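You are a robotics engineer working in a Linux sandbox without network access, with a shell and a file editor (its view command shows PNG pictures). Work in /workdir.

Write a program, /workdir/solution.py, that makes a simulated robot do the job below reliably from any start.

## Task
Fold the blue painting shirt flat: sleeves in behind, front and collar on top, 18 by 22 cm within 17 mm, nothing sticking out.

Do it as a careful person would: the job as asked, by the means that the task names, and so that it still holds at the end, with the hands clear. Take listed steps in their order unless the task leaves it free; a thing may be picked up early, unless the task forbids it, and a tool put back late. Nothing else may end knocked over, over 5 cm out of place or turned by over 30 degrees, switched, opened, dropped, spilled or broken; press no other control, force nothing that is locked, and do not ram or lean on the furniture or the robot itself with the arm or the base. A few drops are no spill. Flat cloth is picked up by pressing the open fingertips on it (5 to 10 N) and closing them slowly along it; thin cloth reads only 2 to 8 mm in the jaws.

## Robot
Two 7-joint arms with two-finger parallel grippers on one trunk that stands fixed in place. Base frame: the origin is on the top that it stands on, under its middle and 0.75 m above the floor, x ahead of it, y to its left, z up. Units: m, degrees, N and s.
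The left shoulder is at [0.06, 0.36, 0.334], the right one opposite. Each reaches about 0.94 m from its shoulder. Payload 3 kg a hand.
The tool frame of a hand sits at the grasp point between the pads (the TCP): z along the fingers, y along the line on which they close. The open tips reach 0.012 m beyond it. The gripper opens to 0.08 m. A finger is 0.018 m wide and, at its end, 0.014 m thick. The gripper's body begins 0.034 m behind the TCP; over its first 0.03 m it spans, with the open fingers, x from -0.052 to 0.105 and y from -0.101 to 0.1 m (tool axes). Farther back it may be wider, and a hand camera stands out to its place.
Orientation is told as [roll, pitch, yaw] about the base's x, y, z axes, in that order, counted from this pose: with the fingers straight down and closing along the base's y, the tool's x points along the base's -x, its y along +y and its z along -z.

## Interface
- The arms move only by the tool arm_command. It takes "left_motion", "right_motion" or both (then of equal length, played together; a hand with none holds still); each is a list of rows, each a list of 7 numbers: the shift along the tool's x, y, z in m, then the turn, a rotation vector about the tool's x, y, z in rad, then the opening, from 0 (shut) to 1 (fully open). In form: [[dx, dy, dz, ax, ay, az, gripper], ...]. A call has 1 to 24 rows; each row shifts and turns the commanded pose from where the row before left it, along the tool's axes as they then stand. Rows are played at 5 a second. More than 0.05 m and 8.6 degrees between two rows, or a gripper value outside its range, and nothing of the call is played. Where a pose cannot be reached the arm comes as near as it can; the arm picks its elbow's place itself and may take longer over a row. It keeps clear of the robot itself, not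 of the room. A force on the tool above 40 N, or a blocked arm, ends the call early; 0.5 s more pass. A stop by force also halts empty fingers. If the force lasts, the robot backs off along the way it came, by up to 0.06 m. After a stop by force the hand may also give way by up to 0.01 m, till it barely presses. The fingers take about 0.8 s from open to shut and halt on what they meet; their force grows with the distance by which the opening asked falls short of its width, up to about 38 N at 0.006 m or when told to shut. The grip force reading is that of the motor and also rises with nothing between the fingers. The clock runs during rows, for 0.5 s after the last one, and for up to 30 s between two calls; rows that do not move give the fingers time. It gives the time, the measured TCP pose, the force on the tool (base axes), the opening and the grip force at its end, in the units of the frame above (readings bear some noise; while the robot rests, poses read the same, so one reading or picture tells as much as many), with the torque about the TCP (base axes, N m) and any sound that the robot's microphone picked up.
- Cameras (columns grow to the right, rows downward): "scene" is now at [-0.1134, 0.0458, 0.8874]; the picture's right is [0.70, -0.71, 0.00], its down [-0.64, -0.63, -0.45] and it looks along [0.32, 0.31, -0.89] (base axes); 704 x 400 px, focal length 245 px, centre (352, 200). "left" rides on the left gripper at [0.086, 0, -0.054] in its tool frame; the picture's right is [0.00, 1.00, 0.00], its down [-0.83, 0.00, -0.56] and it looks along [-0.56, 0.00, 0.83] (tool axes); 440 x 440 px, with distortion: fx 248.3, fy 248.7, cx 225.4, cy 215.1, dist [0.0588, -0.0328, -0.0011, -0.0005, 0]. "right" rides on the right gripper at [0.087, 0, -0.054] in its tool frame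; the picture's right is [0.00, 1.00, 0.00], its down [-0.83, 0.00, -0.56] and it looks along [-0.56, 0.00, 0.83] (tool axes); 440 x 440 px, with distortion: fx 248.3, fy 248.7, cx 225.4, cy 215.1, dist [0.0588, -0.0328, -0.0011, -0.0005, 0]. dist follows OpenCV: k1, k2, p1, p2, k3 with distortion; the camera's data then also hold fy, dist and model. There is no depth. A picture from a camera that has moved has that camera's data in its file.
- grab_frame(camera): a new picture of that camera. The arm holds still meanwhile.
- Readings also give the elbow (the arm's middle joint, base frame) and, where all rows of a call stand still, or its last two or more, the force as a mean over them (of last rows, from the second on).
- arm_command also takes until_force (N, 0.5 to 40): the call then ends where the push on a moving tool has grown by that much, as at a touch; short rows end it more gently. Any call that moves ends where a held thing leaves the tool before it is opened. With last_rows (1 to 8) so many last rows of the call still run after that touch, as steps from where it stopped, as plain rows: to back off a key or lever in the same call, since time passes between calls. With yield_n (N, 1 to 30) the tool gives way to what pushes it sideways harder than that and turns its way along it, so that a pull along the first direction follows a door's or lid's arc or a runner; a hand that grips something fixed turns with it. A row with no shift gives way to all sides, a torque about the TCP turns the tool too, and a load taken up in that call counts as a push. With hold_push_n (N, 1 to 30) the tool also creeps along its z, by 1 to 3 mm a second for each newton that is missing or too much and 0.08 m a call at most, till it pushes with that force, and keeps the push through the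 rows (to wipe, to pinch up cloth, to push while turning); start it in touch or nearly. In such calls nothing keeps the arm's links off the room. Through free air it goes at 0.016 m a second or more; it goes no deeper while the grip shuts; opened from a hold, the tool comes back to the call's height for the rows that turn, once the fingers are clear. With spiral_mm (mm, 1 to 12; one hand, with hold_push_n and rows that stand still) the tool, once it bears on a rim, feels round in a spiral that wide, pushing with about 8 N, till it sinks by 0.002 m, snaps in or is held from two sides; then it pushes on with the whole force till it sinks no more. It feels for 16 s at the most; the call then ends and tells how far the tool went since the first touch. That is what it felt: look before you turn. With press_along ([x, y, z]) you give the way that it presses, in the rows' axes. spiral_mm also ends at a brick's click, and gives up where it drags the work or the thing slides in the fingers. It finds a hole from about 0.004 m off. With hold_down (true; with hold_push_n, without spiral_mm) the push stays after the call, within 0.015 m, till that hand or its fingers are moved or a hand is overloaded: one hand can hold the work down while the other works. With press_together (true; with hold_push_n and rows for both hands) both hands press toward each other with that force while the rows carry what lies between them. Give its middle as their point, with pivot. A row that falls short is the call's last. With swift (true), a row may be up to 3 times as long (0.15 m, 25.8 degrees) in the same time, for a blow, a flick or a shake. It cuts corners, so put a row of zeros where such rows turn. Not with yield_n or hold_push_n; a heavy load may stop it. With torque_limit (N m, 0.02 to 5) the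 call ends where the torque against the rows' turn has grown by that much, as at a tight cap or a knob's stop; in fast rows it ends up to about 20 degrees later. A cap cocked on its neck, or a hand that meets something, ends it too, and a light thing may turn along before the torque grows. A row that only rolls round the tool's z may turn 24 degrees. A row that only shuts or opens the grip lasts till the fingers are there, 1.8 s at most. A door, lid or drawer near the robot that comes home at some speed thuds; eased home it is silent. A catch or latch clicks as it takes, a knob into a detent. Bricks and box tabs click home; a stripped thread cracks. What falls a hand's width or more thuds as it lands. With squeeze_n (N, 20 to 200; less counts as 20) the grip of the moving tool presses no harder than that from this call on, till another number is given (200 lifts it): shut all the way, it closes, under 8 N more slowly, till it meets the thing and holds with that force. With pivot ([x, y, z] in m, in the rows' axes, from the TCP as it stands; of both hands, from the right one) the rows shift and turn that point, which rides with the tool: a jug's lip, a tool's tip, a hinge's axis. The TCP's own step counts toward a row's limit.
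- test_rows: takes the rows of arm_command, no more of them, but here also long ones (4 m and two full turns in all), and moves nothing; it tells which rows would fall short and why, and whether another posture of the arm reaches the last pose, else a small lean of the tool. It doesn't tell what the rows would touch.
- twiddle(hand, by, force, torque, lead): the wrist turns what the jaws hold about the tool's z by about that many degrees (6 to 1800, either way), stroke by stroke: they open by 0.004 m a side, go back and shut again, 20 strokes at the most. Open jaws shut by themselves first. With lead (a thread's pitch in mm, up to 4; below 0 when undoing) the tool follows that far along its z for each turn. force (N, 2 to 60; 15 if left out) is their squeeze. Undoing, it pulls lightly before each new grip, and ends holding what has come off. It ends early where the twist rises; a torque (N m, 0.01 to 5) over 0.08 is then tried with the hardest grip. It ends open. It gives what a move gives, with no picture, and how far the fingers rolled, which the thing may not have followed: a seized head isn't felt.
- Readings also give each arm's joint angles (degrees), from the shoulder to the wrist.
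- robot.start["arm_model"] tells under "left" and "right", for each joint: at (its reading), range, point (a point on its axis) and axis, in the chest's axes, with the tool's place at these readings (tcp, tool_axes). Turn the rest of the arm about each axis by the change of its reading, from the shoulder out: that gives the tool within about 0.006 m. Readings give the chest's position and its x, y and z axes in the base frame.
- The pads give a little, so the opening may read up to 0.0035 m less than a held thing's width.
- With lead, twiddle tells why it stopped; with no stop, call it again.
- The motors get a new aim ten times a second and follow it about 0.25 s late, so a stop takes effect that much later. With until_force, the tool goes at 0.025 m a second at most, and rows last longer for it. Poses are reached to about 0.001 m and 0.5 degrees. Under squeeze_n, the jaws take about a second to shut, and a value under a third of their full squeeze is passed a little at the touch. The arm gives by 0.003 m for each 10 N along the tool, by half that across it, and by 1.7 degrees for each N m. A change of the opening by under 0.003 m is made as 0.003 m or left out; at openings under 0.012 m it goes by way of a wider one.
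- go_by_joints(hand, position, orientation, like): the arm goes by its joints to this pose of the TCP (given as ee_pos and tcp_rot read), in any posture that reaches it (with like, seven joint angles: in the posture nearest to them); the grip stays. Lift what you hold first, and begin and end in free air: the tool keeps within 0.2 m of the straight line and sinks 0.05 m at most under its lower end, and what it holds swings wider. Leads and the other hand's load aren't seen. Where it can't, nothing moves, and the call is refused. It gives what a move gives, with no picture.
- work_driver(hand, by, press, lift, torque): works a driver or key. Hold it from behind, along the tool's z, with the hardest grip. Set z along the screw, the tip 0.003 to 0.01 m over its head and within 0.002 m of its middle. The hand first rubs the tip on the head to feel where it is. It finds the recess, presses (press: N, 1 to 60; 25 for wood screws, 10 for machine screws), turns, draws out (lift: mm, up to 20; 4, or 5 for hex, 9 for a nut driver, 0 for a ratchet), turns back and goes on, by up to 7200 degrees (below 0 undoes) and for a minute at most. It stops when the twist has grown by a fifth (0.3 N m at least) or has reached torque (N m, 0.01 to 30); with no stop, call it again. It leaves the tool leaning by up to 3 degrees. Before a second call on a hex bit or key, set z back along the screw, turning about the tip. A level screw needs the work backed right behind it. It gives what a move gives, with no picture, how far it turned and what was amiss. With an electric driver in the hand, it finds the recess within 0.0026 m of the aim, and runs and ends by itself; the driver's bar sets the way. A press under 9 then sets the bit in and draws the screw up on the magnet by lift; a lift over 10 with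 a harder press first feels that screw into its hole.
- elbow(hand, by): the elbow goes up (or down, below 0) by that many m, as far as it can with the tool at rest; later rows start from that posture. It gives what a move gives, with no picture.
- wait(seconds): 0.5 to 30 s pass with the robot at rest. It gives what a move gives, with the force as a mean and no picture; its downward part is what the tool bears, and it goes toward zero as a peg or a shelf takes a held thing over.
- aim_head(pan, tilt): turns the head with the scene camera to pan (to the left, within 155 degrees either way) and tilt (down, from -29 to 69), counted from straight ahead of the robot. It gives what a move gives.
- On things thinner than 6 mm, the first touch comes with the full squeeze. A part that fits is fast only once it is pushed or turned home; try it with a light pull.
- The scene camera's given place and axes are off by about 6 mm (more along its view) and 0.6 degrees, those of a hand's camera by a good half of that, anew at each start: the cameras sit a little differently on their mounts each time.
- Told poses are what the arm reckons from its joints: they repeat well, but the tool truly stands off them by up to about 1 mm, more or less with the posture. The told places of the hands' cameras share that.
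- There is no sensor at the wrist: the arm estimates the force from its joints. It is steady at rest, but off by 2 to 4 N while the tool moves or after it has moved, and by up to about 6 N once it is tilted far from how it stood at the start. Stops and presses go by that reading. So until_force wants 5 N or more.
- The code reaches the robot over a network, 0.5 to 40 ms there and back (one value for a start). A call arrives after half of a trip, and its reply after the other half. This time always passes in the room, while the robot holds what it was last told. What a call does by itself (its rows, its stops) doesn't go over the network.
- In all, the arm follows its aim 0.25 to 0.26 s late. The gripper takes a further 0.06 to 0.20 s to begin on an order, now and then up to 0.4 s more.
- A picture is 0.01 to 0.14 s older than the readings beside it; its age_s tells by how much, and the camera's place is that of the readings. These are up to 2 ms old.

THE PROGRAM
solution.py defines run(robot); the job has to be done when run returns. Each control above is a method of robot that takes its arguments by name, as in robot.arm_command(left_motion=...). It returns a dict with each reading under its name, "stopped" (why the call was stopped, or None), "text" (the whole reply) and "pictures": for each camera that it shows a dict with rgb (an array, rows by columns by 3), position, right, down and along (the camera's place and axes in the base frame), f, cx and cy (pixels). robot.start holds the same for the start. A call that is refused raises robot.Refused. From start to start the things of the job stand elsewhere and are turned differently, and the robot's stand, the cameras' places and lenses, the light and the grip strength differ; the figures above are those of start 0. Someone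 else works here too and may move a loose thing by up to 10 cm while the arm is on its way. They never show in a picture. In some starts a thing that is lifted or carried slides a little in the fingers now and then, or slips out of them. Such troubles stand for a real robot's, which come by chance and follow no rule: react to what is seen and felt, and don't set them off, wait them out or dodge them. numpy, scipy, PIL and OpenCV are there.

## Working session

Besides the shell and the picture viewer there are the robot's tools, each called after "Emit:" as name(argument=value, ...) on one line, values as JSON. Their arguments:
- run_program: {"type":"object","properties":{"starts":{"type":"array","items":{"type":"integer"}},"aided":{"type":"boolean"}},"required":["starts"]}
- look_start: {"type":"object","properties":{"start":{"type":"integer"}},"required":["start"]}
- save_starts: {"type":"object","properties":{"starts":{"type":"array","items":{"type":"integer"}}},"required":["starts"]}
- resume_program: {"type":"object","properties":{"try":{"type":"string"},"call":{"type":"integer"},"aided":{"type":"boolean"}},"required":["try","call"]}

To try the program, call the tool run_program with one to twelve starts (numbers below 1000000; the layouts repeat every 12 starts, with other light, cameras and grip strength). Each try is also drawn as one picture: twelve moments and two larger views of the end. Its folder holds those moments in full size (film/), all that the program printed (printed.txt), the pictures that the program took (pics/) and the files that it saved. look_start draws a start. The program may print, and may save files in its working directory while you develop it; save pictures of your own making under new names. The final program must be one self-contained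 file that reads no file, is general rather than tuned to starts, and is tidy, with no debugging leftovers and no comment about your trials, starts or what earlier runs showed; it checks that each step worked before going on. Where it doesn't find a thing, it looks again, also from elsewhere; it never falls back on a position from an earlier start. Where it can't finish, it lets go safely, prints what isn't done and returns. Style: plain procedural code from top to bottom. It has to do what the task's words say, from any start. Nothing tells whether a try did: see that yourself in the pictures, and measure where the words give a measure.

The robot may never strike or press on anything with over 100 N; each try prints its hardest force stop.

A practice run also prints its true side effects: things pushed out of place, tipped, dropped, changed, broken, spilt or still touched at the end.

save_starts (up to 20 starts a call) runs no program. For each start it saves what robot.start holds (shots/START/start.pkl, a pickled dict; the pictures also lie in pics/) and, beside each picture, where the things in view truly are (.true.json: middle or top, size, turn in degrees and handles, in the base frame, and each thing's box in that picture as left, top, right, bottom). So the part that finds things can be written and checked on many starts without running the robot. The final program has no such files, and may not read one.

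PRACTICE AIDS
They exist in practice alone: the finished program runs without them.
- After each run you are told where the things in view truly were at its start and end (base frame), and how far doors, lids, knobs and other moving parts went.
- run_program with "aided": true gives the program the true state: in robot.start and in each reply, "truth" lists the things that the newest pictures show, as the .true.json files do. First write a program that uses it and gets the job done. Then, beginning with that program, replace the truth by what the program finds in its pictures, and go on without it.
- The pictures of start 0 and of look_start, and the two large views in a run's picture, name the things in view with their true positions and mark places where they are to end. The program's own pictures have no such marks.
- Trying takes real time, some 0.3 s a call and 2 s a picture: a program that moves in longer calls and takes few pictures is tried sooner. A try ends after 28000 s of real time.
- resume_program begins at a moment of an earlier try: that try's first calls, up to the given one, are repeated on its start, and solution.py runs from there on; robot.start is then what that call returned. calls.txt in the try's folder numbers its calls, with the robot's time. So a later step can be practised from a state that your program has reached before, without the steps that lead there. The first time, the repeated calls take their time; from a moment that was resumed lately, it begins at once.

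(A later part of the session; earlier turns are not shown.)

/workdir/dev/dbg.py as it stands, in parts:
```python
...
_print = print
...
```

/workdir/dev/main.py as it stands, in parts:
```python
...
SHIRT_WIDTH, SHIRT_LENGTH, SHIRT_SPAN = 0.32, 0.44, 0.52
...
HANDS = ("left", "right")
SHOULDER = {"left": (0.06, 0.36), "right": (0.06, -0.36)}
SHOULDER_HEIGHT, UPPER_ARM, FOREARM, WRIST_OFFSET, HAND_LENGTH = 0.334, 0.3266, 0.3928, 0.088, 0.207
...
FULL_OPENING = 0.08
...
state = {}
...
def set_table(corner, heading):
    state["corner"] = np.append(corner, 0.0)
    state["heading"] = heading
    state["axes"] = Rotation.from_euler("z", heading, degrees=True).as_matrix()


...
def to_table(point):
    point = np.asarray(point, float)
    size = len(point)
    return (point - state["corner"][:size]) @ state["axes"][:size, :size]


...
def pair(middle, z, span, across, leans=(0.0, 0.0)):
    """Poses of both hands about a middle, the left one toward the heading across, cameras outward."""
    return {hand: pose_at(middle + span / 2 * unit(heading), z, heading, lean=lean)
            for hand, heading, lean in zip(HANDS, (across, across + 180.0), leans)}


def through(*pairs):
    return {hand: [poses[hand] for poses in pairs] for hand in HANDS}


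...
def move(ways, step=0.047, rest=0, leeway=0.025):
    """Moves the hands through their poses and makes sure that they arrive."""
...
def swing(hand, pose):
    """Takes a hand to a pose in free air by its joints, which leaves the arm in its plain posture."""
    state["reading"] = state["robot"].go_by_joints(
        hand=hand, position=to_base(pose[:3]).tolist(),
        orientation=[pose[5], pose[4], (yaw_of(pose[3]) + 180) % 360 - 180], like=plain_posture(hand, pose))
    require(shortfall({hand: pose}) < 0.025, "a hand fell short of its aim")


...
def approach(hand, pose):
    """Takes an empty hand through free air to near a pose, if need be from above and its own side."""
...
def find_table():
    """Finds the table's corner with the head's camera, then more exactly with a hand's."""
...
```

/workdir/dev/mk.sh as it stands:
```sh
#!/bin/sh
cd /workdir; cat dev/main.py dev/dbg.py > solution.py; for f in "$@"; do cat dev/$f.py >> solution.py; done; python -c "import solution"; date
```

Emit:
run_program(starts=[84,85,81], aided=true)

```text
start 84: the program ran to its end; ended at 229 s after 95 calls; force stops 0; side effects: none; picture: runs/044_start84/film.png
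truly, at the start (base frame, m): blue painting shirt middle [0.295, 0.14, 0.022], its own corners (two of the hem, then the upper outer ends) [[0.301, 0.196, 0.003], [0.298, 0.134, 0.002], [0.225, 0.143, 0.001], [0.416, 0.12, 0.002]], the middle of its top edge [0.302, 0.083, 0.002], 22% lying open
truly, at the end (base frame, m): blue painting shirt middle [0.295, 0.14, 0.022], its own corners (two of the hem, then the upper outer ends) [[0.301, 0.196, 0.003], [0.298, 0.134, 0.002], [0.225, 0.143, 0.001], [0.416, 0.12, 0.002]], the middle of its top edge [0.302, 0.083, 0.002], 22% lying open
steps 21,-44,5>21,-44,5>21,-40,6>22,-26,9>28,-11,5>28,-3,5>135,-26,-98>163,-98,-92  21,-44,5>21,-44,5>22,-40,6>21,-27,10>21,-11,12>21,-3,13>136,-23,-99>163,-98,-92
swing 22,-22,9>29,49,9  21,-21,11>163,-98,-92  22,-22,11>29,50,10  20,-21,11>163,-98,-92
slow 21,-22,11>163,-98,-92  21,-21,11>163,-98,-92  22,-22,10>164,-98,-92  22,-21,11>29,50,10
elbow 22,-21,10>163,-98,-92  21,-22,10>163,-98,-92  21,-20,11>163,-98,-91  22,-21,10>163,-98,-92

start 85: the program ran to its end; ended at 214 s after 95 calls; force stops 0; side effects: none; picture: runs/044_start85/film.png
truly, at the start (base frame, m): blue painting shirt middle [0.315, 0.122, 0.022], its own corners (two of the hem, then the upper outer ends) [[0.333, 0.174, 0.003], [0.317, 0.115, 0.002], [0.248, 0.14, 0.001], [0.429, 0.075, 0.002]], the middle of its top edge [0.31, 0.064, 0.002], 22% lying open
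truly, at the end (base frame, m): blue painting shirt middle [0.315, 0.122, 0.022], its own corners (two of the hem, then the upper outer ends) [[0.333, 0.174, 0.003], [0.317, 0.115, 0.002], [0.248, 0.14, 0.001], [0.429, 0.075, 0.002]], the middle of its top edge [0.31, 0.064, 0.002], 22% lying open
steps 20,-42,5>20,-42,6>20,-38,7>21,-25,9>26,-9,6>26,-2,7>136,-34,-98>163,-98,-91  21,-42,5>21,-43,5>21,-38,6>22,-25,9>22,-10,11>27,-2,7>137,-27,-101>163,-98,-91
swing 21,-20,11>163,-98,-92  21,-19,10>163,-98,-91  22,-20,10>30,51,9  21,-19,10>163,-98,-91
slow 21,-20,11>30,51,8  21,-20,11>163,-98,-91  22,-20,10>163,-98,-91  22,-19,10>30,52,9
elbow 21,-19,10>29,52,10  20,-20,11>28,51,10  21,-18,10>163,-98,-90  21,-19,10>32,51,6

start 81: the program ran to its end; ended at 231 s after 95 calls; force stops 0; side effects: none; picture: runs/044_start81/film.png
truly, at the start (base frame, m): blue painting shirt middle [0.31, 0.127, 0.022], its own corners (two of the hem, then the upper outer ends) [[0.321, 0.181, 0.003], [0.312, 0.12, 0.002], [0.24, 0.138, 0.001], [0.428, 0.094, 0.002]], the middle of its top edge [0.311, 0.069, 0.002], 22% lying open
truly, at the end (base frame, m): blue painting shirt middle [0.31, 0.127, 0.022], its own corners (two of the hem, then the upper outer ends) [[0.321, 0.181, 0.003], [0.312, 0.12, 0.002], [0.24, 0.138, 0.001], [0.428, 0.094, 0.002]], the middle of its top edge [0.311, 0.069, 0.002], 22% lying open
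steps 20,-44,5>21,-44,5>21,-40,6>21,-26,9>26,-11,7>27,-3,7>135,-24,-99>163,-98,-92  21,-44,5>22,-44,5>21,-40,7>21,-26,10>26,-11,7>26,-3,8>136,-24,-99>163,-98,-92
swing 22,-22,9>163,-98,-93  21,-21,10>163,-98,-92  23,-22,10>30,50,9  21,-21,11>163,-98,-92
slow 22,-22,9>163,-98,-92  22,-21,10>33,49,6  22,-21,10>163,-98,-92  23,-21,10>30,50,9
elbow 22,-21,10>163,-98,-92  21,-22,10>163,-98,-93  21,-20,11>163,-98,-91  22,-21,10>163,-98,-92
```

```bash
cd /workdir; cat > dev/twist.py <<'E'
def run(robot):
    state.update(robot=robot, reading=robot.start, opening={hand: FULL_OPENING for hand in HANDS})
    find_table()
    corner, heading = state['corner'][:2].copy(), state['heading']
    rng = np.random.default_rng(1)
    span = SHIRT_WIDTH - 0.032
    out = {}
    P = lambda way: through(*(pair((u, 0.21), z, span, -90, (0, lean)) for u, z, lean in way))
    J = lambda h: '%d,%d,%d' % tuple(state['reading'][h + '_joint angles'][:3])
    for k in range(6):
        for least in (0.32, 0.35):
            set_table(corner + rng.normal(0, 0.003, 2), heading + rng.normal(0, 0.4))
            top = pair(np.array([0.36, 0.21]), 0.47, span, -90, (0, 22))
            lean = np.degrees(np.arcsin(np.clip((least - (to_table(SHOULDER['right'])[1] - 0.354)) / HAND_LENGTH, 0, 0.53)))
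            try:
                move(through(pair(np.array([0.25, 0.21]), 0.2, span, -90, (0, 22))), leeway=1) if out else approach('left', top['left'])
                for hand in HANDS: swing(hand, top[hand])
                way = [(0.36, 0.47, 22), (0.5, 0.46, 22), (0.5, 0.425, 22), (0.48, 0.39, 22), (0.3, 0.21, lean), (0.115, 0.032, 15)]
                move(P(way), step=0.048, leeway=1); note = J('left') + '/' + J('right')
            except Exception as e:
                note = 'E' + repr(e)[:12]
            out.setdefault(least, ['%d' % lean]).append(note)
    for t in out: _print(t, '  '.join(out[t]))
E
dev/mk.sh twist
```

```text
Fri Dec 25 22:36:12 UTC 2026
```

Emit:
run_program(starts=[84,85,81,87], aided=true)

```text
start 84: the program ran to its end; ended at 122 s after 53 calls; force stops 0; side effects: none; picture: runs/045_start84/film.png
truly, at the start (base frame, m): blue painting shirt middle [0.295, 0.14, 0.022], its own corners (two of the hem, then the upper outer ends) [[0.301, 0.196, 0.003], [0.298, 0.134, 0.002], [0.225, 0.143, 0.001], [0.416, 0.12, 0.002]], the middle of its top edge [0.302, 0.083, 0.002], 22% lying open
truly, at the end (base frame, m): blue painting shirt middle [0.295, 0.14, 0.022], its own corners (two of the hem, then the upper outer ends) [[0.301, 0.196, 0.003], [0.298, 0.134, 0.002], [0.225, 0.143, 0.001], [0.416, 0.12, 0.002]], the middle of its top edge [0.302, 0.083, 0.002], 22% lying open
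0.32 2  29,50,9/40,17,-21  29,50,9/39,17,-20  29,50,10/39,16,-20  29,50,10/39,16,-20  30,50,9/37,16,-19  29,51,9/41,17,-22
0.35 12  29,49,9/38,16,-19  29,50,10/38,17,-20  29,50,10/38,17,-19  29,50,10/39,17,-20  28,50,10/39,17,-20  29,51,9/40,18,-21

start 85: the program ran to its end; ended at 121 s after 53 calls; force stops 0; side effects: none; picture: runs/045_start85/film.png
truly, at the start (base frame, m): blue painting shirt middle [0.315, 0.122, 0.022], its own corners (two of the hem, then the upper outer ends) [[0.333, 0.174, 0.003], [0.317, 0.115, 0.002], [0.248, 0.14, 0.001], [0.429, 0.075, 0.002]], the middle of its top edge [0.31, 0.064, 0.002], 22% lying open
truly, at the end (base frame, m): blue painting shirt middle [0.315, 0.122, 0.022], its own corners (two of the hem, then the upper outer ends) [[0.333, 0.174, 0.003], [0.317, 0.115, 0.002], [0.248, 0.14, 0.001], [0.429, 0.075, 0.002]], the middle of its top edge [0.31, 0.064, 0.002], 22% lying open
0.32 1  28,52,10/40,18,-22  29,51,10/39,18,-21  29,51,9/40,17,-21  29,51,10/39,17,-21  30,51,10/38,16,-21  29,53,9/37,18,-20
0.35 11  29,51,9/37,17,-19  29,52,9/36,17,-19  29,51,9/36,17,-19  29,51,9/37,17,-19  29,51,9/40,17,-22  29,52,10/32,17,-16

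start 81: the program ran to its end; ended at 121 s after 53 calls; force stops 0; side effects: none; picture: runs/045_start81/film.png
truly, at the start (base frame, m): blue painting shirt middle [0.31, 0.127, 0.022], its own corners (two of the hem, then the upper outer ends) [[0.321, 0.181, 0.003], [0.312, 0.12, 0.002], [0.24, 0.138, 0.001], [0.428, 0.094, 0.002]], the middle of its top edge [0.311, 0.069, 0.002], 22% lying open
truly, at the end (base frame, m): blue painting shirt middle [0.31, 0.127, 0.022], its own corners (two of the hem, then the upper outer ends) [[0.321, 0.181, 0.003], [0.312, 0.12, 0.002], [0.24, 0.138, 0.001], [0.428, 0.094, 0.002]], the middle of its top edge [0.311, 0.069, 0.002], 22% lying open
0.32 3  29,50,10/39,17,-21  29,50,9/38,16,-19  29,50,10/39,16,-20  29,50,9/38,16,-20  29,50,10/35,15,-17  29,51,10/40,17,-22
0.35 12  29,49,10/38,16,-19  29,50,9/39,17,-21  29,50,9/40,17,-21  29,50,10/38,16,-20  29,50,10/39,16,-20  29,51,9/40,17,-22

start 87: the program ran to its end; ended at 125 s after 53 calls; force stops 0; side effects: none; picture: runs/045_start87/film.png
truly, at the start (base frame, m): blue painting shirt middle [0.298, 0.084, 0.022], its own corners (two of the hem, then the upper outer ends) [[0.317, 0.136, 0.003], [0.3, 0.077, 0.002], [0.231, 0.103, 0.001], [0.411, 0.035, 0.002]], the middle of its top edge [0.292, 0.026, 0.002], 22% lying open
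truly, at the end (base frame, m): blue painting shirt middle [0.298, 0.084, 0.022], its own corners (two of the hem, then the upper outer ends) [[0.317, 0.136, 0.003], [0.3, 0.077, 0.002], [0.231, 0.103, 0.001], [0.411, 0.035, 0.002]], the middle of its top edge [0.292, 0.026, 0.002], 22% lying open
0.32 18  33,49,9/25,13,-13  33,49,9/24,12,-13  33,49,10/25,12,-13  33,49,10/24,12,-13  34,49,10/22,11,-12  33,50,10/26,13,-15
0.35 28  33,49,10/24,12,-13  33,49,9/25,12,-14  33,49,9/26,13,-14  33,49,10/25,13,-14  33,49,10/25,12,-14  33,50,9/26,13,-15
```

```bash
cd /workdir && cat -n dev/main.py | sed -n 1,460p
```

```text
     1	"""Spread a crumpled shirt out on the table, face down, and fold it to 18 by 22 cm.
     2	
     3	The shirt is held up by its sleeves, regrasped at the hem and laid out flat. Then its sides
     4	are folded in and its shoulders are taken over to the hem, which brings front and collar on top.
     5	
     6	Places are given in the table's frame, from its far corner: u runs away from the wall,
     7	v away from the free edge, z up. Headings are degrees from u toward v.
     8	A hand's pose is [u, v, z, heading, lean, roll, opening]: the heading is where its camera
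     9	stands out, lean tips the wrist away from the camera, roll tips it toward heading + 90.
    10	"""
    11	import cv2
    12	import numpy as np
    13	from scipy.spatial.transform import Rotation
    14	
    15	FOLDED_SIZE, TOLERANCE = np.array([0.18, 0.22]), 0.017
    16	SHIRT_WIDTH, SHIRT_LENGTH, SHIRT_SPAN = 0.32, 0.44, 0.52
    17	STRIP_WIDTH = 0.169
    18	
    19	HEAP, FLAT, ONE_SIDE_IN, BOTH_SIDES_IN, FOLDED = range(5)
    20	MOST_STEPS, TIME_LIMIT = 60, 3000
    21	
    22	HANDS = ("left", "right")
    23	SHOULDER = {"left": (0.06, 0.36), "right": (0.06, -0.36)}
    24	SHOULDER_HEIGHT, UPPER_ARM, FOREARM, WRIST_OFFSET, HAND_LENGTH = 0.334, 0.3266, 0.3928, 0.088, 0.207
    25	YAW_RANGE = {"left": (-205, 85), "right": (-85, 205)}
    26	PARK = {"left": (0.37, 0.36, 0.42, -30), "right": (0.30, -0.32, 0.45, 45)}
    27	FULL_OPENING = 0.08
    28	TIP_OPENING, TIP_INSET = 0.024, 0.009
    29	EDGE_OPENING, EDGE_INSET = 0.030, 0.013
    30	
    31	CAMERA_IN_TOOL = np.array([0.086, 0.0, -0.054])
    32	CAMERA_LEAN = 34.0
    33	FINGER_ROW = 283
    34	PIXEL = 0.001
    35	WOOD_BLUENESS = -0.25
    36	
    37	state = {}
    38	
    39	
    40	# ---------------------------------------------------------------- frames
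    41	
    42	def require(condition, complaint):
    43	    if not condition:
    44	        raise RuntimeError(complaint)
    45	
    46	
    47	def time_is_left():
    48	    return state["reading"]["clock"] < TIME_LIMIT
    49	
    50	
    51	def unit(heading):
    52	    return np.array([np.cos(np.radians(heading)), np.sin(np.radians(heading))])
    53	
    54	
    55	def heading_of(vector):
    56	    return float(np.degrees(np.arctan2(vector[1], vector[0])))
    57	
    58	
    59	def normalised(vector):
    60	    return vector / max(np.linalg.norm(vector), 1e-9)
    61	
    62	
    63	def set_table(corner, heading):
    64	    state["corner"] = np.append(corner, 0.0)
    65	    state["heading"] = heading
    66	    state["axes"] = Rotation.from_euler("z", heading, degrees=True).as_matrix()
    67	
    68	
    69	def to_base(point):
    70	    return state["corner"] + np.asarray(point) @ state["axes"].T
    71	
    72	
    73	def to_table(point):
    74	    point = np.asarray(point, float)
    75	    size = len(point)
    76	    return (point - state["corner"][:size]) @ state["axes"][:size, :size]
    77	
    78	
    79	def yaw_of(heading):
    80	    return heading + state["heading"] - 180.0
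    81	
    82	
    83	def heading_for(yaw):
    84	    return yaw - state["heading"] + 180.0
    85	
    86	
    87	def tool_axes(pose):
    88	    angles = [pose[5], pose[4], yaw_of(pose[3])]
    89	    return Rotation.from_euler("xyz", angles, degrees=True).as_matrix() @ np.diag([-1.0, 1.0, -1.0])
    90	
    91	
    92	def pose_at(place, z, heading, opening=0.0, lean=0.0, roll=0.0):
    93	    return np.array([place[0], place[1], z, heading, lean, roll, opening], float)
    94	
    95	
    96	def pose_now(hand):
    97	    roll, lean, yaw = state["reading"][hand + "_tcp_rot"]
    98	    lowest = np.mean(YAW_RANGE[hand]) - 180.0
    99	    yaw = (yaw - lowest) % 360.0 + lowest
   100	    place = to_table(state["reading"][hand + "_ee_pos"])
   101	    return pose_at(place, place[2], heading_for(yaw), state["opening"][hand], lean, roll)
   102	
   103	
   104	def changed(pose, place=None, z=None, opening=None):
   105	    pose = pose.copy()
   106	    for index, value in ((slice(0, 2), place), (2, z), (6, opening)):
   107	        if value is not None:
   108	            pose[index] = value
   109	    return pose
   110	
   111	
   112	def park_pose(hand):
   113	    x, y, z, yaw = PARK[hand]
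   114	    return pose_at(to_table([x, y]), z, heading_for(yaw), FULL_OPENING)
   115	
   116	
   117	def pair(middle, z, span, across, leans=(0.0, 0.0)):
   118	    """Poses of both hands about a middle, the left one toward the heading across, cameras outward."""
   119	    return {hand: pose_at(middle + span / 2 * unit(heading), z, heading, lean=lean)
   120	            for hand, heading, lean in zip(HANDS, (across, across + 180.0), leans)}
   121	
   122	
   123	def through(*pairs):
   124	    return {hand: [poses[hand] for poses in pairs] for hand in HANDS}
   125	
   126	
   127	def span_now():
   128	    return np.linalg.norm(pose_now("left")[:3] - pose_now("right")[:3])
   129	
   130	
   131	# ---------------------------------------------------------------- moving
   132	
   133	def command(rows, **options):
   134	    """Plays rows, given for each hand, and returns why they were stopped, or None."""
   135	    motions = {hand + "_motion": np.array(rows[hand], float).tolist() for hand in rows}
   136	    state["reading"] = state["robot"].arm_command(**motions, **options)
   137	    for hand in rows:
   138	        state["opening"][hand] = rows[hand][-1][6] * FULL_OPENING
   139	    return state["reading"]["stopped"]
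   140	
   141	
   142	def row_between(start, end):
   143	    axes = tool_axes(start)
   144	    shift = axes.T @ (to_base(end[:3]) - to_base(start[:3]))
   145	    turn = Rotation.from_matrix(axes.T @ tool_axes(end)).as_rotvec()
   146	    return [*shift, *turn, min(max(end[6] / FULL_OPENING, 0.0), 1.0)]
   147	
   148	
   149	def rows_through(ways, step, rest=0):
   150	    """Rows that lead each hand through its list of poses, all hands in time with each other."""
   151	    poses = {hand: [pose_now(hand)] for hand in ways}
   152	    for aims in zip(*ways.values()):
   153	        changes = {hand: aim - poses[hand][-1] for hand, aim in zip(ways, aims)}
   154	        count = max(max(np.linalg.norm(change[:3]) / step, (np.linalg.norm(change[3:5]) + abs(change[5])) / 7.5)
   155	                    for change in changes.values())
   156	        count = max(1, int(np.ceil(count)))
   157	        for hand, aim in zip(ways, aims):
   158	            poses[hand] += [changed(aim - changes[hand] * left / count, opening=aim[6])
   159	                            for left in reversed(range(count))]
   160	    for way in poses.values():
   161	        way += way[-1:] * rest
   162	    return {hand: [row_between(a, b) for a, b in zip(way, way[1:])] for hand, way in poses.items()}
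   163	
   164	
   165	def shortfall(poses):
   166	    return max(np.linalg.norm(pose_now(hand)[:3] - pose[:3]) for hand, pose in poses.items())
   167	
   168	
   169	def is_at(hand, pose):
   170	    return shortfall({hand: pose}) < 0.005 and np.abs(pose - pose_now(hand))[3:6].max() < 2
   171	
   172	
   173	def move(ways, step=0.047, rest=0, leeway=0.025):
   174	    """Moves the hands through their poses and makes sure that they arrive."""
   175	    rows = rows_through(ways, step, rest)
   176	    for first in range(0, len(next(iter(rows.values()))), 24):
   177	        stopped = command({hand: rows[hand][first:first + 24] for hand in rows})
   178	        require(not stopped, "a move was stopped: %s" % stopped)
   179	    require(shortfall({hand: way[-1] for hand, way in ways.items()}) < leeway, "a hand fell short of its aim")
   180	
   181	
   182	def wrist_from_shoulder(hand, pose):
   183	    return to_base(pose[:3]) - HAND_LENGTH * tool_axes(pose)[:, 2] - (*SHOULDER[hand], SHOULDER_HEIGHT)
   184	
   185	
   186	def angle_between(first, second, opposite):
   187	    """A triangle's angle, from the sides beside it and the one opposite."""
   188	    return np.degrees(np.arccos(np.clip((first ** 2 + second ** 2 - opposite ** 2) / (2 * first * second), -1, 1)))
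   189	
   190	
   191	def plain_posture(hand, pose):
   192	    """Joint angles for about this pose: elbow up, a little to the side that spares the first joint's end stop."""
   193	    wrist = wrist_from_shoulder(hand, pose)
   194	    side, twist = (1, 5.0) if hand == "right" else (-1, 14.0)
   195	    azimuth = heading_of(wrist)
   196	    reach = np.array([np.linalg.norm(wrist[:2]) - WRIST_OFFSET, wrist[2]])
   197	    shoulder = 75.4 - heading_of(reach) - angle_between(UPPER_ARM, np.linalg.norm(reach), FOREARM)
   198	    elbow = min(206.7 - angle_between(UPPER_ARM, FOREARM, np.linalg.norm(reach)), 173.0)
   199	    return [side * azimuth - twist, shoulder, twist, elbow, 0.0, 180.0 - shoulder - elbow,
   200	            side * (azimuth - yaw_of(pose[3]))]
   201	
   202	
   203	def swing(hand, pose):
   204	    """Takes a hand to a pose in free air by its joints, which leaves the arm in its plain posture."""
   205	    state["reading"] = state["robot"].go_by_joints(
   206	        hand=hand, position=to_base(pose[:3]).tolist(),
   207	        orientation=[pose[5], pose[4], (yaw_of(pose[3]) + 180) % 360 - 180], like=plain_posture(hand, pose))
   208	    require(shortfall({hand: pose}) < 0.025, "a hand fell short of its aim")
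   209	
   210	
   211	def in_free_air(hand, pose):
   212	    """The nearest pose that is clear of the cloth, the wall and the trunk."""
   213	    if pose[2] > 0.2:
   214	        return changed(pose, place=(max(pose[0], 0.22), pose[1]))
   215	    place = np.clip(pose[:2], (0.22, -0.1), (0.44, 0.25 if hand == "right" else 0.35))
   216	    return pose_at(place, max(pose[2], 0.15), pose[3], pose[6])
   217	
   218	
   219	def approach(hand, pose):
   220	    """Takes an empty hand through free air to near a pose, if need be from above and its own side."""
   221	    now, aim = pose_now(hand), in_free_air(hand, pose)
   222	    if not is_at(hand, in_free_air(hand, now)):
   223	        move({hand: [changed(now, z=max(now[2], 0.08)), in_free_air(hand, now)]}, leeway=0.06)
   224	    if is_at(hand, aim):
   225	        return
   226	    try:
   227	        swing(hand, aim)
   228	    except state["robot"].Refused:
   229	        aside = 0.06 * normalised(to_table(SHOULDER[hand]) - aim[:2])
   230	        swing(hand, changed(aim, place=aim[:2] + aside, z=aim[2] + 0.14))
   231	        move({hand: [aim]})
   232	
   233	
   234	def go_to(hand, pose):
   235	    if not is_at(hand, pose):
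   236	        approach(hand, pose)
   237	    if not is_at(hand, pose):
   238	        move({hand: [pose]})
   239	
   240	
   241	# ---------------------------------------------------------------- holding cloth
   242	
   243	def holds(hand):
   244	    return state["opening"][hand] == 0.0 and 0.0007 < state["reading"][hand + "_grip_width"] < 0.016
   245	
   246	
   247	def has_caught(hand):
   248	    """Whether fingers that have just shut hold cloth; with no force they may halt a little apart on nothing."""
   249	    width, force = (state["reading"][hand + name] for name in ("_grip_width", "_grip_force"))
   250	    return holds(hand) and (force > 3 or width > 0.0018)
   251	
   252	
   253	def carry(ways, step=0.035, rest=0):
   254	    """Moves hands that hold the shirt and makes sure that they still do."""
   255	    move(ways, step, rest)
   256	    require(all(holds(hand) for hand in ways), "the shirt slipped out of the fingers")
   257	
   258	
   259	def let_go(*hands):
   260	    """Opens the hands and draws them straight up."""
   261	    opened = {hand: changed(pose_now(hand), opening=0.03) for hand in hands}
   262	    move({hand: [pose, pose, changed(pose, z=pose[2] + 0.03), changed(pose, z=pose[2] + 0.07)]
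   263	          for hand, pose in opened.items()})
   264	
   265	
   266	def pinch(poses):
   267	    """Presses the open fingertips on the cloth at these poses and shuts them along it; tells whether all hold."""
   268	    move({hand: [changed(pose, z=0.06), changed(pose, z=pose[2] + 0.014)] for hand, pose in poses.items()})
   269	    command(rows_through({hand: [changed(pose, z=0.011)] for hand, pose in poses.items()}, 0.005), until_force=6)
   270	    shutting = {hand: [[0, 0, 0, 0, 0, 0, opening / FULL_OPENING]
   271	                       for opening in (pose[6], *np.linspace(pose[6], 0.0125, 5), *[0.0] * 5)]
   272	                for hand, pose in poses.items()}
   273	    if command(shutting, hold_push_n=7):
   274	        command({hand: rows[-5:] for hand, rows in shutting.items()}, hold_push_n=7)
   275	    if all(has_caught(hand) for hand in poses):
   276	        return True
   277	    let_go(*poses)
   278	    return False
   279	
   280	
   281	def put_down():
   282	    """Opens the hands; what hangs from them is first laid down well inside the table's edges."""
   283	    shut = [hand for hand in HANDS if state["opening"][hand] == 0.0]
   284	    bearers = [hand for hand in shut if holds(hand) and pose_now(hand)[2] > 0.13][:1]
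   285	    others = [hand for hand in shut if hand not in bearers]
   286	    if others:
   287	        let_go(*others)
   288	    for bearer in bearers:
   289	        other = HANDS[1 - HANDS.index(bearer)]
   290	        approach(other, park_pose(other))
   291	        now = pose_now(bearer)
   292	        move({bearer: [pose_at((0.24, 0.17), now[2], now[3]), pose_at((0.42, 0.19), 0.07, now[3])]})
   293	        let_go(bearer)
   294	
   295	
   296	def hand_fits(hand, pose):
   297	    """Whether the hand keeps clear of the wall, the mast and the arms' feet, within its reach."""
   298	    rim = [(x, y, z) for x in (-0.04, 0.035) for y in (-0.101, 0.0, 0.101) for z in (-0.035, -0.1)]
   299	    rim += [(0.105, y, z) for y in (-0.025, 0.025) for z in (-0.035, -0.08)]
   300	    rim += [(*(0.065 * unit(angle)), -0.2) for angle in range(0, 360, 45)]
   301	    rim = (to_base(pose[:3]) + np.array(rim) @ tool_axes(pose).T)[:, :2]
   302	    return (YAW_RANGE[hand][0] <= yaw_of(pose[3]) <= YAW_RANGE[hand][1]
   303	            and min(to_table(point)[0] for point in rim) > 0.015
   304	            and np.linalg.norm(rim, axis=1).min() > 0.07
   305	            and all(np.linalg.norm(rim - foot, axis=1).min() > 0.11 for foot in SHOULDER.values())
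   306	            and np.linalg.norm(wrist_from_shoulder(hand, pose)[:2]) > 0.32)
   307	
   308	
   309	def tip_pose(hand, place, heading):
   310	    """The pose for a pinch at this place that fits, with its heading nearest to the one wished, or None."""
   311	    for turn in sorted(range(-180, 180, 15), key=abs):
   312	        for lean in (0, 15, 30):
   313	            for lap in (0, -360, 360):
   314	                pose = pose_at(place, 0.02, heading + turn + lap, TIP_OPENING, lean)
   315	                if hand_fits(hand, pose):
   316	                    return pose
   317	    return None
   318	
   319	
   320	# ---------------------------------------------------------------- seeing
   321	
   322	def picture(camera):
   323	    return state["robot"].grab_frame(camera=camera)["pictures"][camera]
   324	
   325	
   326	def blueness(shot):
   327	    """How blue each pixel is; the camera's colour cast is told by the table's wood and taken out."""
   328	    rgb = cv2.GaussianBlur(np.asarray(shot["rgb"], np.float32), (0, 0), 0.7) + 6.0
   329	    blue = np.log(rgb[..., 2] / rgb[..., 0]) / 2
   330	    wood = np.median(blue[blue < np.percentile(blue, 5) + 0.1])
   331	    return np.tanh(blue - float(wood) + WOOD_BLUENESS)
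   332	
   333	
   334	def sample(shot, points):
   335	    """The picture's blueness at these base points, and where it shows them."""
   336	    rays = points - shot["position"]
   337	    depth = rays @ shot["along"]
   338	    x, y = (rays @ shot[axis] / np.maximum(depth, 1e-3) for axis in ("right", "down"))
   339	    rows, columns = shot["rgb"].shape[:2]
   340	    if "dist" in shot:
   341	        k1, k2, p1, p2, k3 = shot["dist"]
   342	        r2 = np.minimum(x * x + y * y, 2.0)
   343	        bulge = 1 + r2 * (k1 + r2 * (k2 + r2 * k3))
   344	        x, y = (x * bulge + 2 * p1 * x * y + p2 * (r2 + 2 * x * x),
   345	                y * bulge + 2 * p2 * x * y + p1 * (r2 + 2 * y * y))
   346	        rows = FINGER_ROW
   347	    column = (shot["cx"] + shot["f"] * x).astype(np.float32)
   348	    row = (shot["cy"] + shot.get("fy", shot["f"]) * y).astype(np.float32)
   349	    seen = (depth > 0.02) & (column > 0) & (column < columns - 1) & (row > 0) & (row < rows - 1)
   350	    return cv2.remap(blueness(shot), column, row, cv2.INTER_LINEAR), seen
   351	
   352	
   353	def grid(low, high):
   354	    first, second = (np.arange(a, b, PIXEL) for a, b in zip(low, high))
   355	    return np.stack(np.meshgrid(first, second, indexing="ij"), axis=-1)
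   356	
   357	
   358	def largest_patch(mask):
   359	    count, labels, stats, _ = cv2.connectedComponentsWithStats(mask.astype(np.uint8))
   360	    return labels == 1 + np.argmax(stats[1:, cv2.CC_STAT_AREA]) if count > 1 else mask
   361	
   362	
   363	def area_of(places):
   364	    return len(places) * PIXEL ** 2
   365	
   366	
   367	def area_within(places, low, high):
   368	    return area_of(places[((places > low) & (places < high)).all(axis=1)])
   369	
   370	
   371	def cloth_in(shot, places, points):
   372	    """The shirt in a picture, on a grid of places that lie at these base points, or None.
   373	
   374	    It is given by the places inside it, those on its outline and the pale ones in its hull, which show its print.
   375	    """
   376	    blue, seen = sample(shot, points)
   377	    sure = cv2.morphologyEx(((blue > 0.17) & seen).astype(np.uint8), cv2.MORPH_OPEN, np.ones((4, 4), np.uint8))
   378	    near = cv2.dilate(sure, np.ones((11, 11), np.uint8)) > 0
   379	    mask = largest_patch(near & seen & (blue > 0.06))
   380	    if area_of(places[mask]) < 0.0003:
   381	        return None
   382	    contour = max(cv2.findContours(mask.astype(np.uint8), cv2.RETR_EXTERNAL, cv2.CHAIN_APPROX_NONE)[0], key=len)
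   383	    filled, hull = (cv2.drawContours(np.zeros(mask.shape, np.uint8), [line], 0, 1, cv2.FILLED) > 0
   384	                    for line in (contour, cv2.convexHull(contour)))
   385	    rim = contour[:, 0, 1], contour[:, 0, 0]
   386	    cut = cv2.dilate((~seen).astype(np.uint8), np.ones((5, 5), np.uint8))[rim] > 0
   387	    if cut.sum() > len(cut) - 20:
   388	        return None
   389	    return {"inside": places[filled], "outline": places[rim][~cut], "pale": places[hull & (blue < 0.03)],
   390	            "whole": cut.sum() < 15}
   391	
   392	
   393	def cloth_on_table(shot, z=0.003):
   394	    places = grid((-0.01, -0.15), (0.78, 0.62))
   395	    return cloth_in(shot, places, to_base(np.dstack([places, np.full(places.shape[:2], z)])))
   396	
   397	
   398	def cloth_between_hands():
   399	    """The hanging shirt, by distance from the right hand and depth under the hands."""
   400	    start, end = (to_base(pose_now(hand)[:3]) for hand in ("right", "left"))
   401	    places = grid((-0.15, -0.04), (span_now() + 0.15, start[2]))
   402	    points = start + places[..., :1] * normalised(end - start) - places[..., 1:] * np.array([0.0, 0.0, 1.0])
   403	    shirt = cloth_in(picture("scene"), places, points)
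   404	    require(shirt, "the shirt is not to be seen between the hands")
   405	    return dict(shirt, span=span_now(), depth=shirt["outline"][:, 1].max())
   406	
   407	
   408	def view_pose(place, height):
   409	    """The pose in which a hand's camera looks straight down from over this place."""
   410	    pose = pose_at(place, height, 90.0, FULL_OPENING, CAMERA_LEAN)
   411	    pose[:3] -= state["axes"].T @ tool_axes(pose) @ CAMERA_IN_TOOL
   412	    return pose
   413	
   414	
   415	def fit_line(points):
   416	    """A point on the line that most of these points follow, and its direction."""
   417	    require(len(points) > 1, "an edge is not to be seen")
   418	    line = cv2.fitLine(points.astype(np.float32) / PIXEL, cv2.DIST_HUBER, 1.0, 0.01, 0.001).ravel().astype(float)
   419	    return line[2:] * PIXEL, line[:2]
   420	
   421	
   422	def table_in(shot):
   423	    """The table's far corner and the heading of u in the base frame, or None."""
   424	    places = grid((0.2, -0.45), (0.9, 0.4))
   425	    blue, seen = sample(shot, np.dstack([places, np.zeros(places.shape[:2])]))
   426	    wood = (blue < -0.15) & seen
   427	    wood = largest_patch(cv2.morphologyEx(wood.astype(np.uint8), cv2.MORPH_OPEN, np.ones((5, 5), np.uint8)))
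   428	    columns = np.flatnonzero(wood.any(axis=0))
   429	    if len(columns) < 300:
   430	        return None
   431	    rows = wood.shape[0] - 1 - np.argmax(wood[::-1, columns], axis=0)
   432	    ahead = np.minimum(rows + 6, wood.shape[0] - 1)
   433	    rim = places[rows, columns][seen[ahead, columns] & (blue[ahead, columns] < 0.1)]
   434	    offsets = rim[:, 1] - rim[np.argmax(rim[:, 0]), 1] if len(rim) else np.zeros(0)
   435	    sides = [rim[(offsets * sign > 0.01) & (offsets * sign < 0.27)] for sign in (1, -1)]
   436	    if min(len(side) for side in sides) < 80:
   437	        return None
   438	    (on_edge, along_edge), (on_wall, along_wall) = (fit_line(side) for side in sides)
   439	    if abs(along_edge @ along_wall) > 0.08:
   440	        return None
   441	    reach = np.linalg.solve(np.column_stack([along_edge, -along_wall]), on_wall - on_edge)[0]
   442	    return on_edge + reach * along_edge, heading_of(along_edge * np.sign(along_edge[1]))
   443	
   444	
   445	def find_table():
   446	    """Finds the table's corner with the head's camera, then more exactly with a hand's."""
   447	    set_table(np.zeros(2), 180.0)
   448	    move({hand: [park_pose(hand)] for hand in HANDS})
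   449	    for pan, tilt in ((0, 58), (-12, 50), (12, 66)):
   450	        state["reading"] = state["robot"].aim_head(pan=pan, tilt=tilt)
   451	        table = table_in(picture("scene"))
   452	        if table:
   453	            break
   454	    require(table, "the table's corner is not to be seen")
   455	    set_table(*table)
   456	    go_to("left", view_pose((0.27, 0.06), 0.45))
   457	    finer = table_in(picture("left"))
   458	    if finer and np.linalg.norm(finer[0] - table[0]) < 0.035:
   459	        set_table(*finer)
   460	
```

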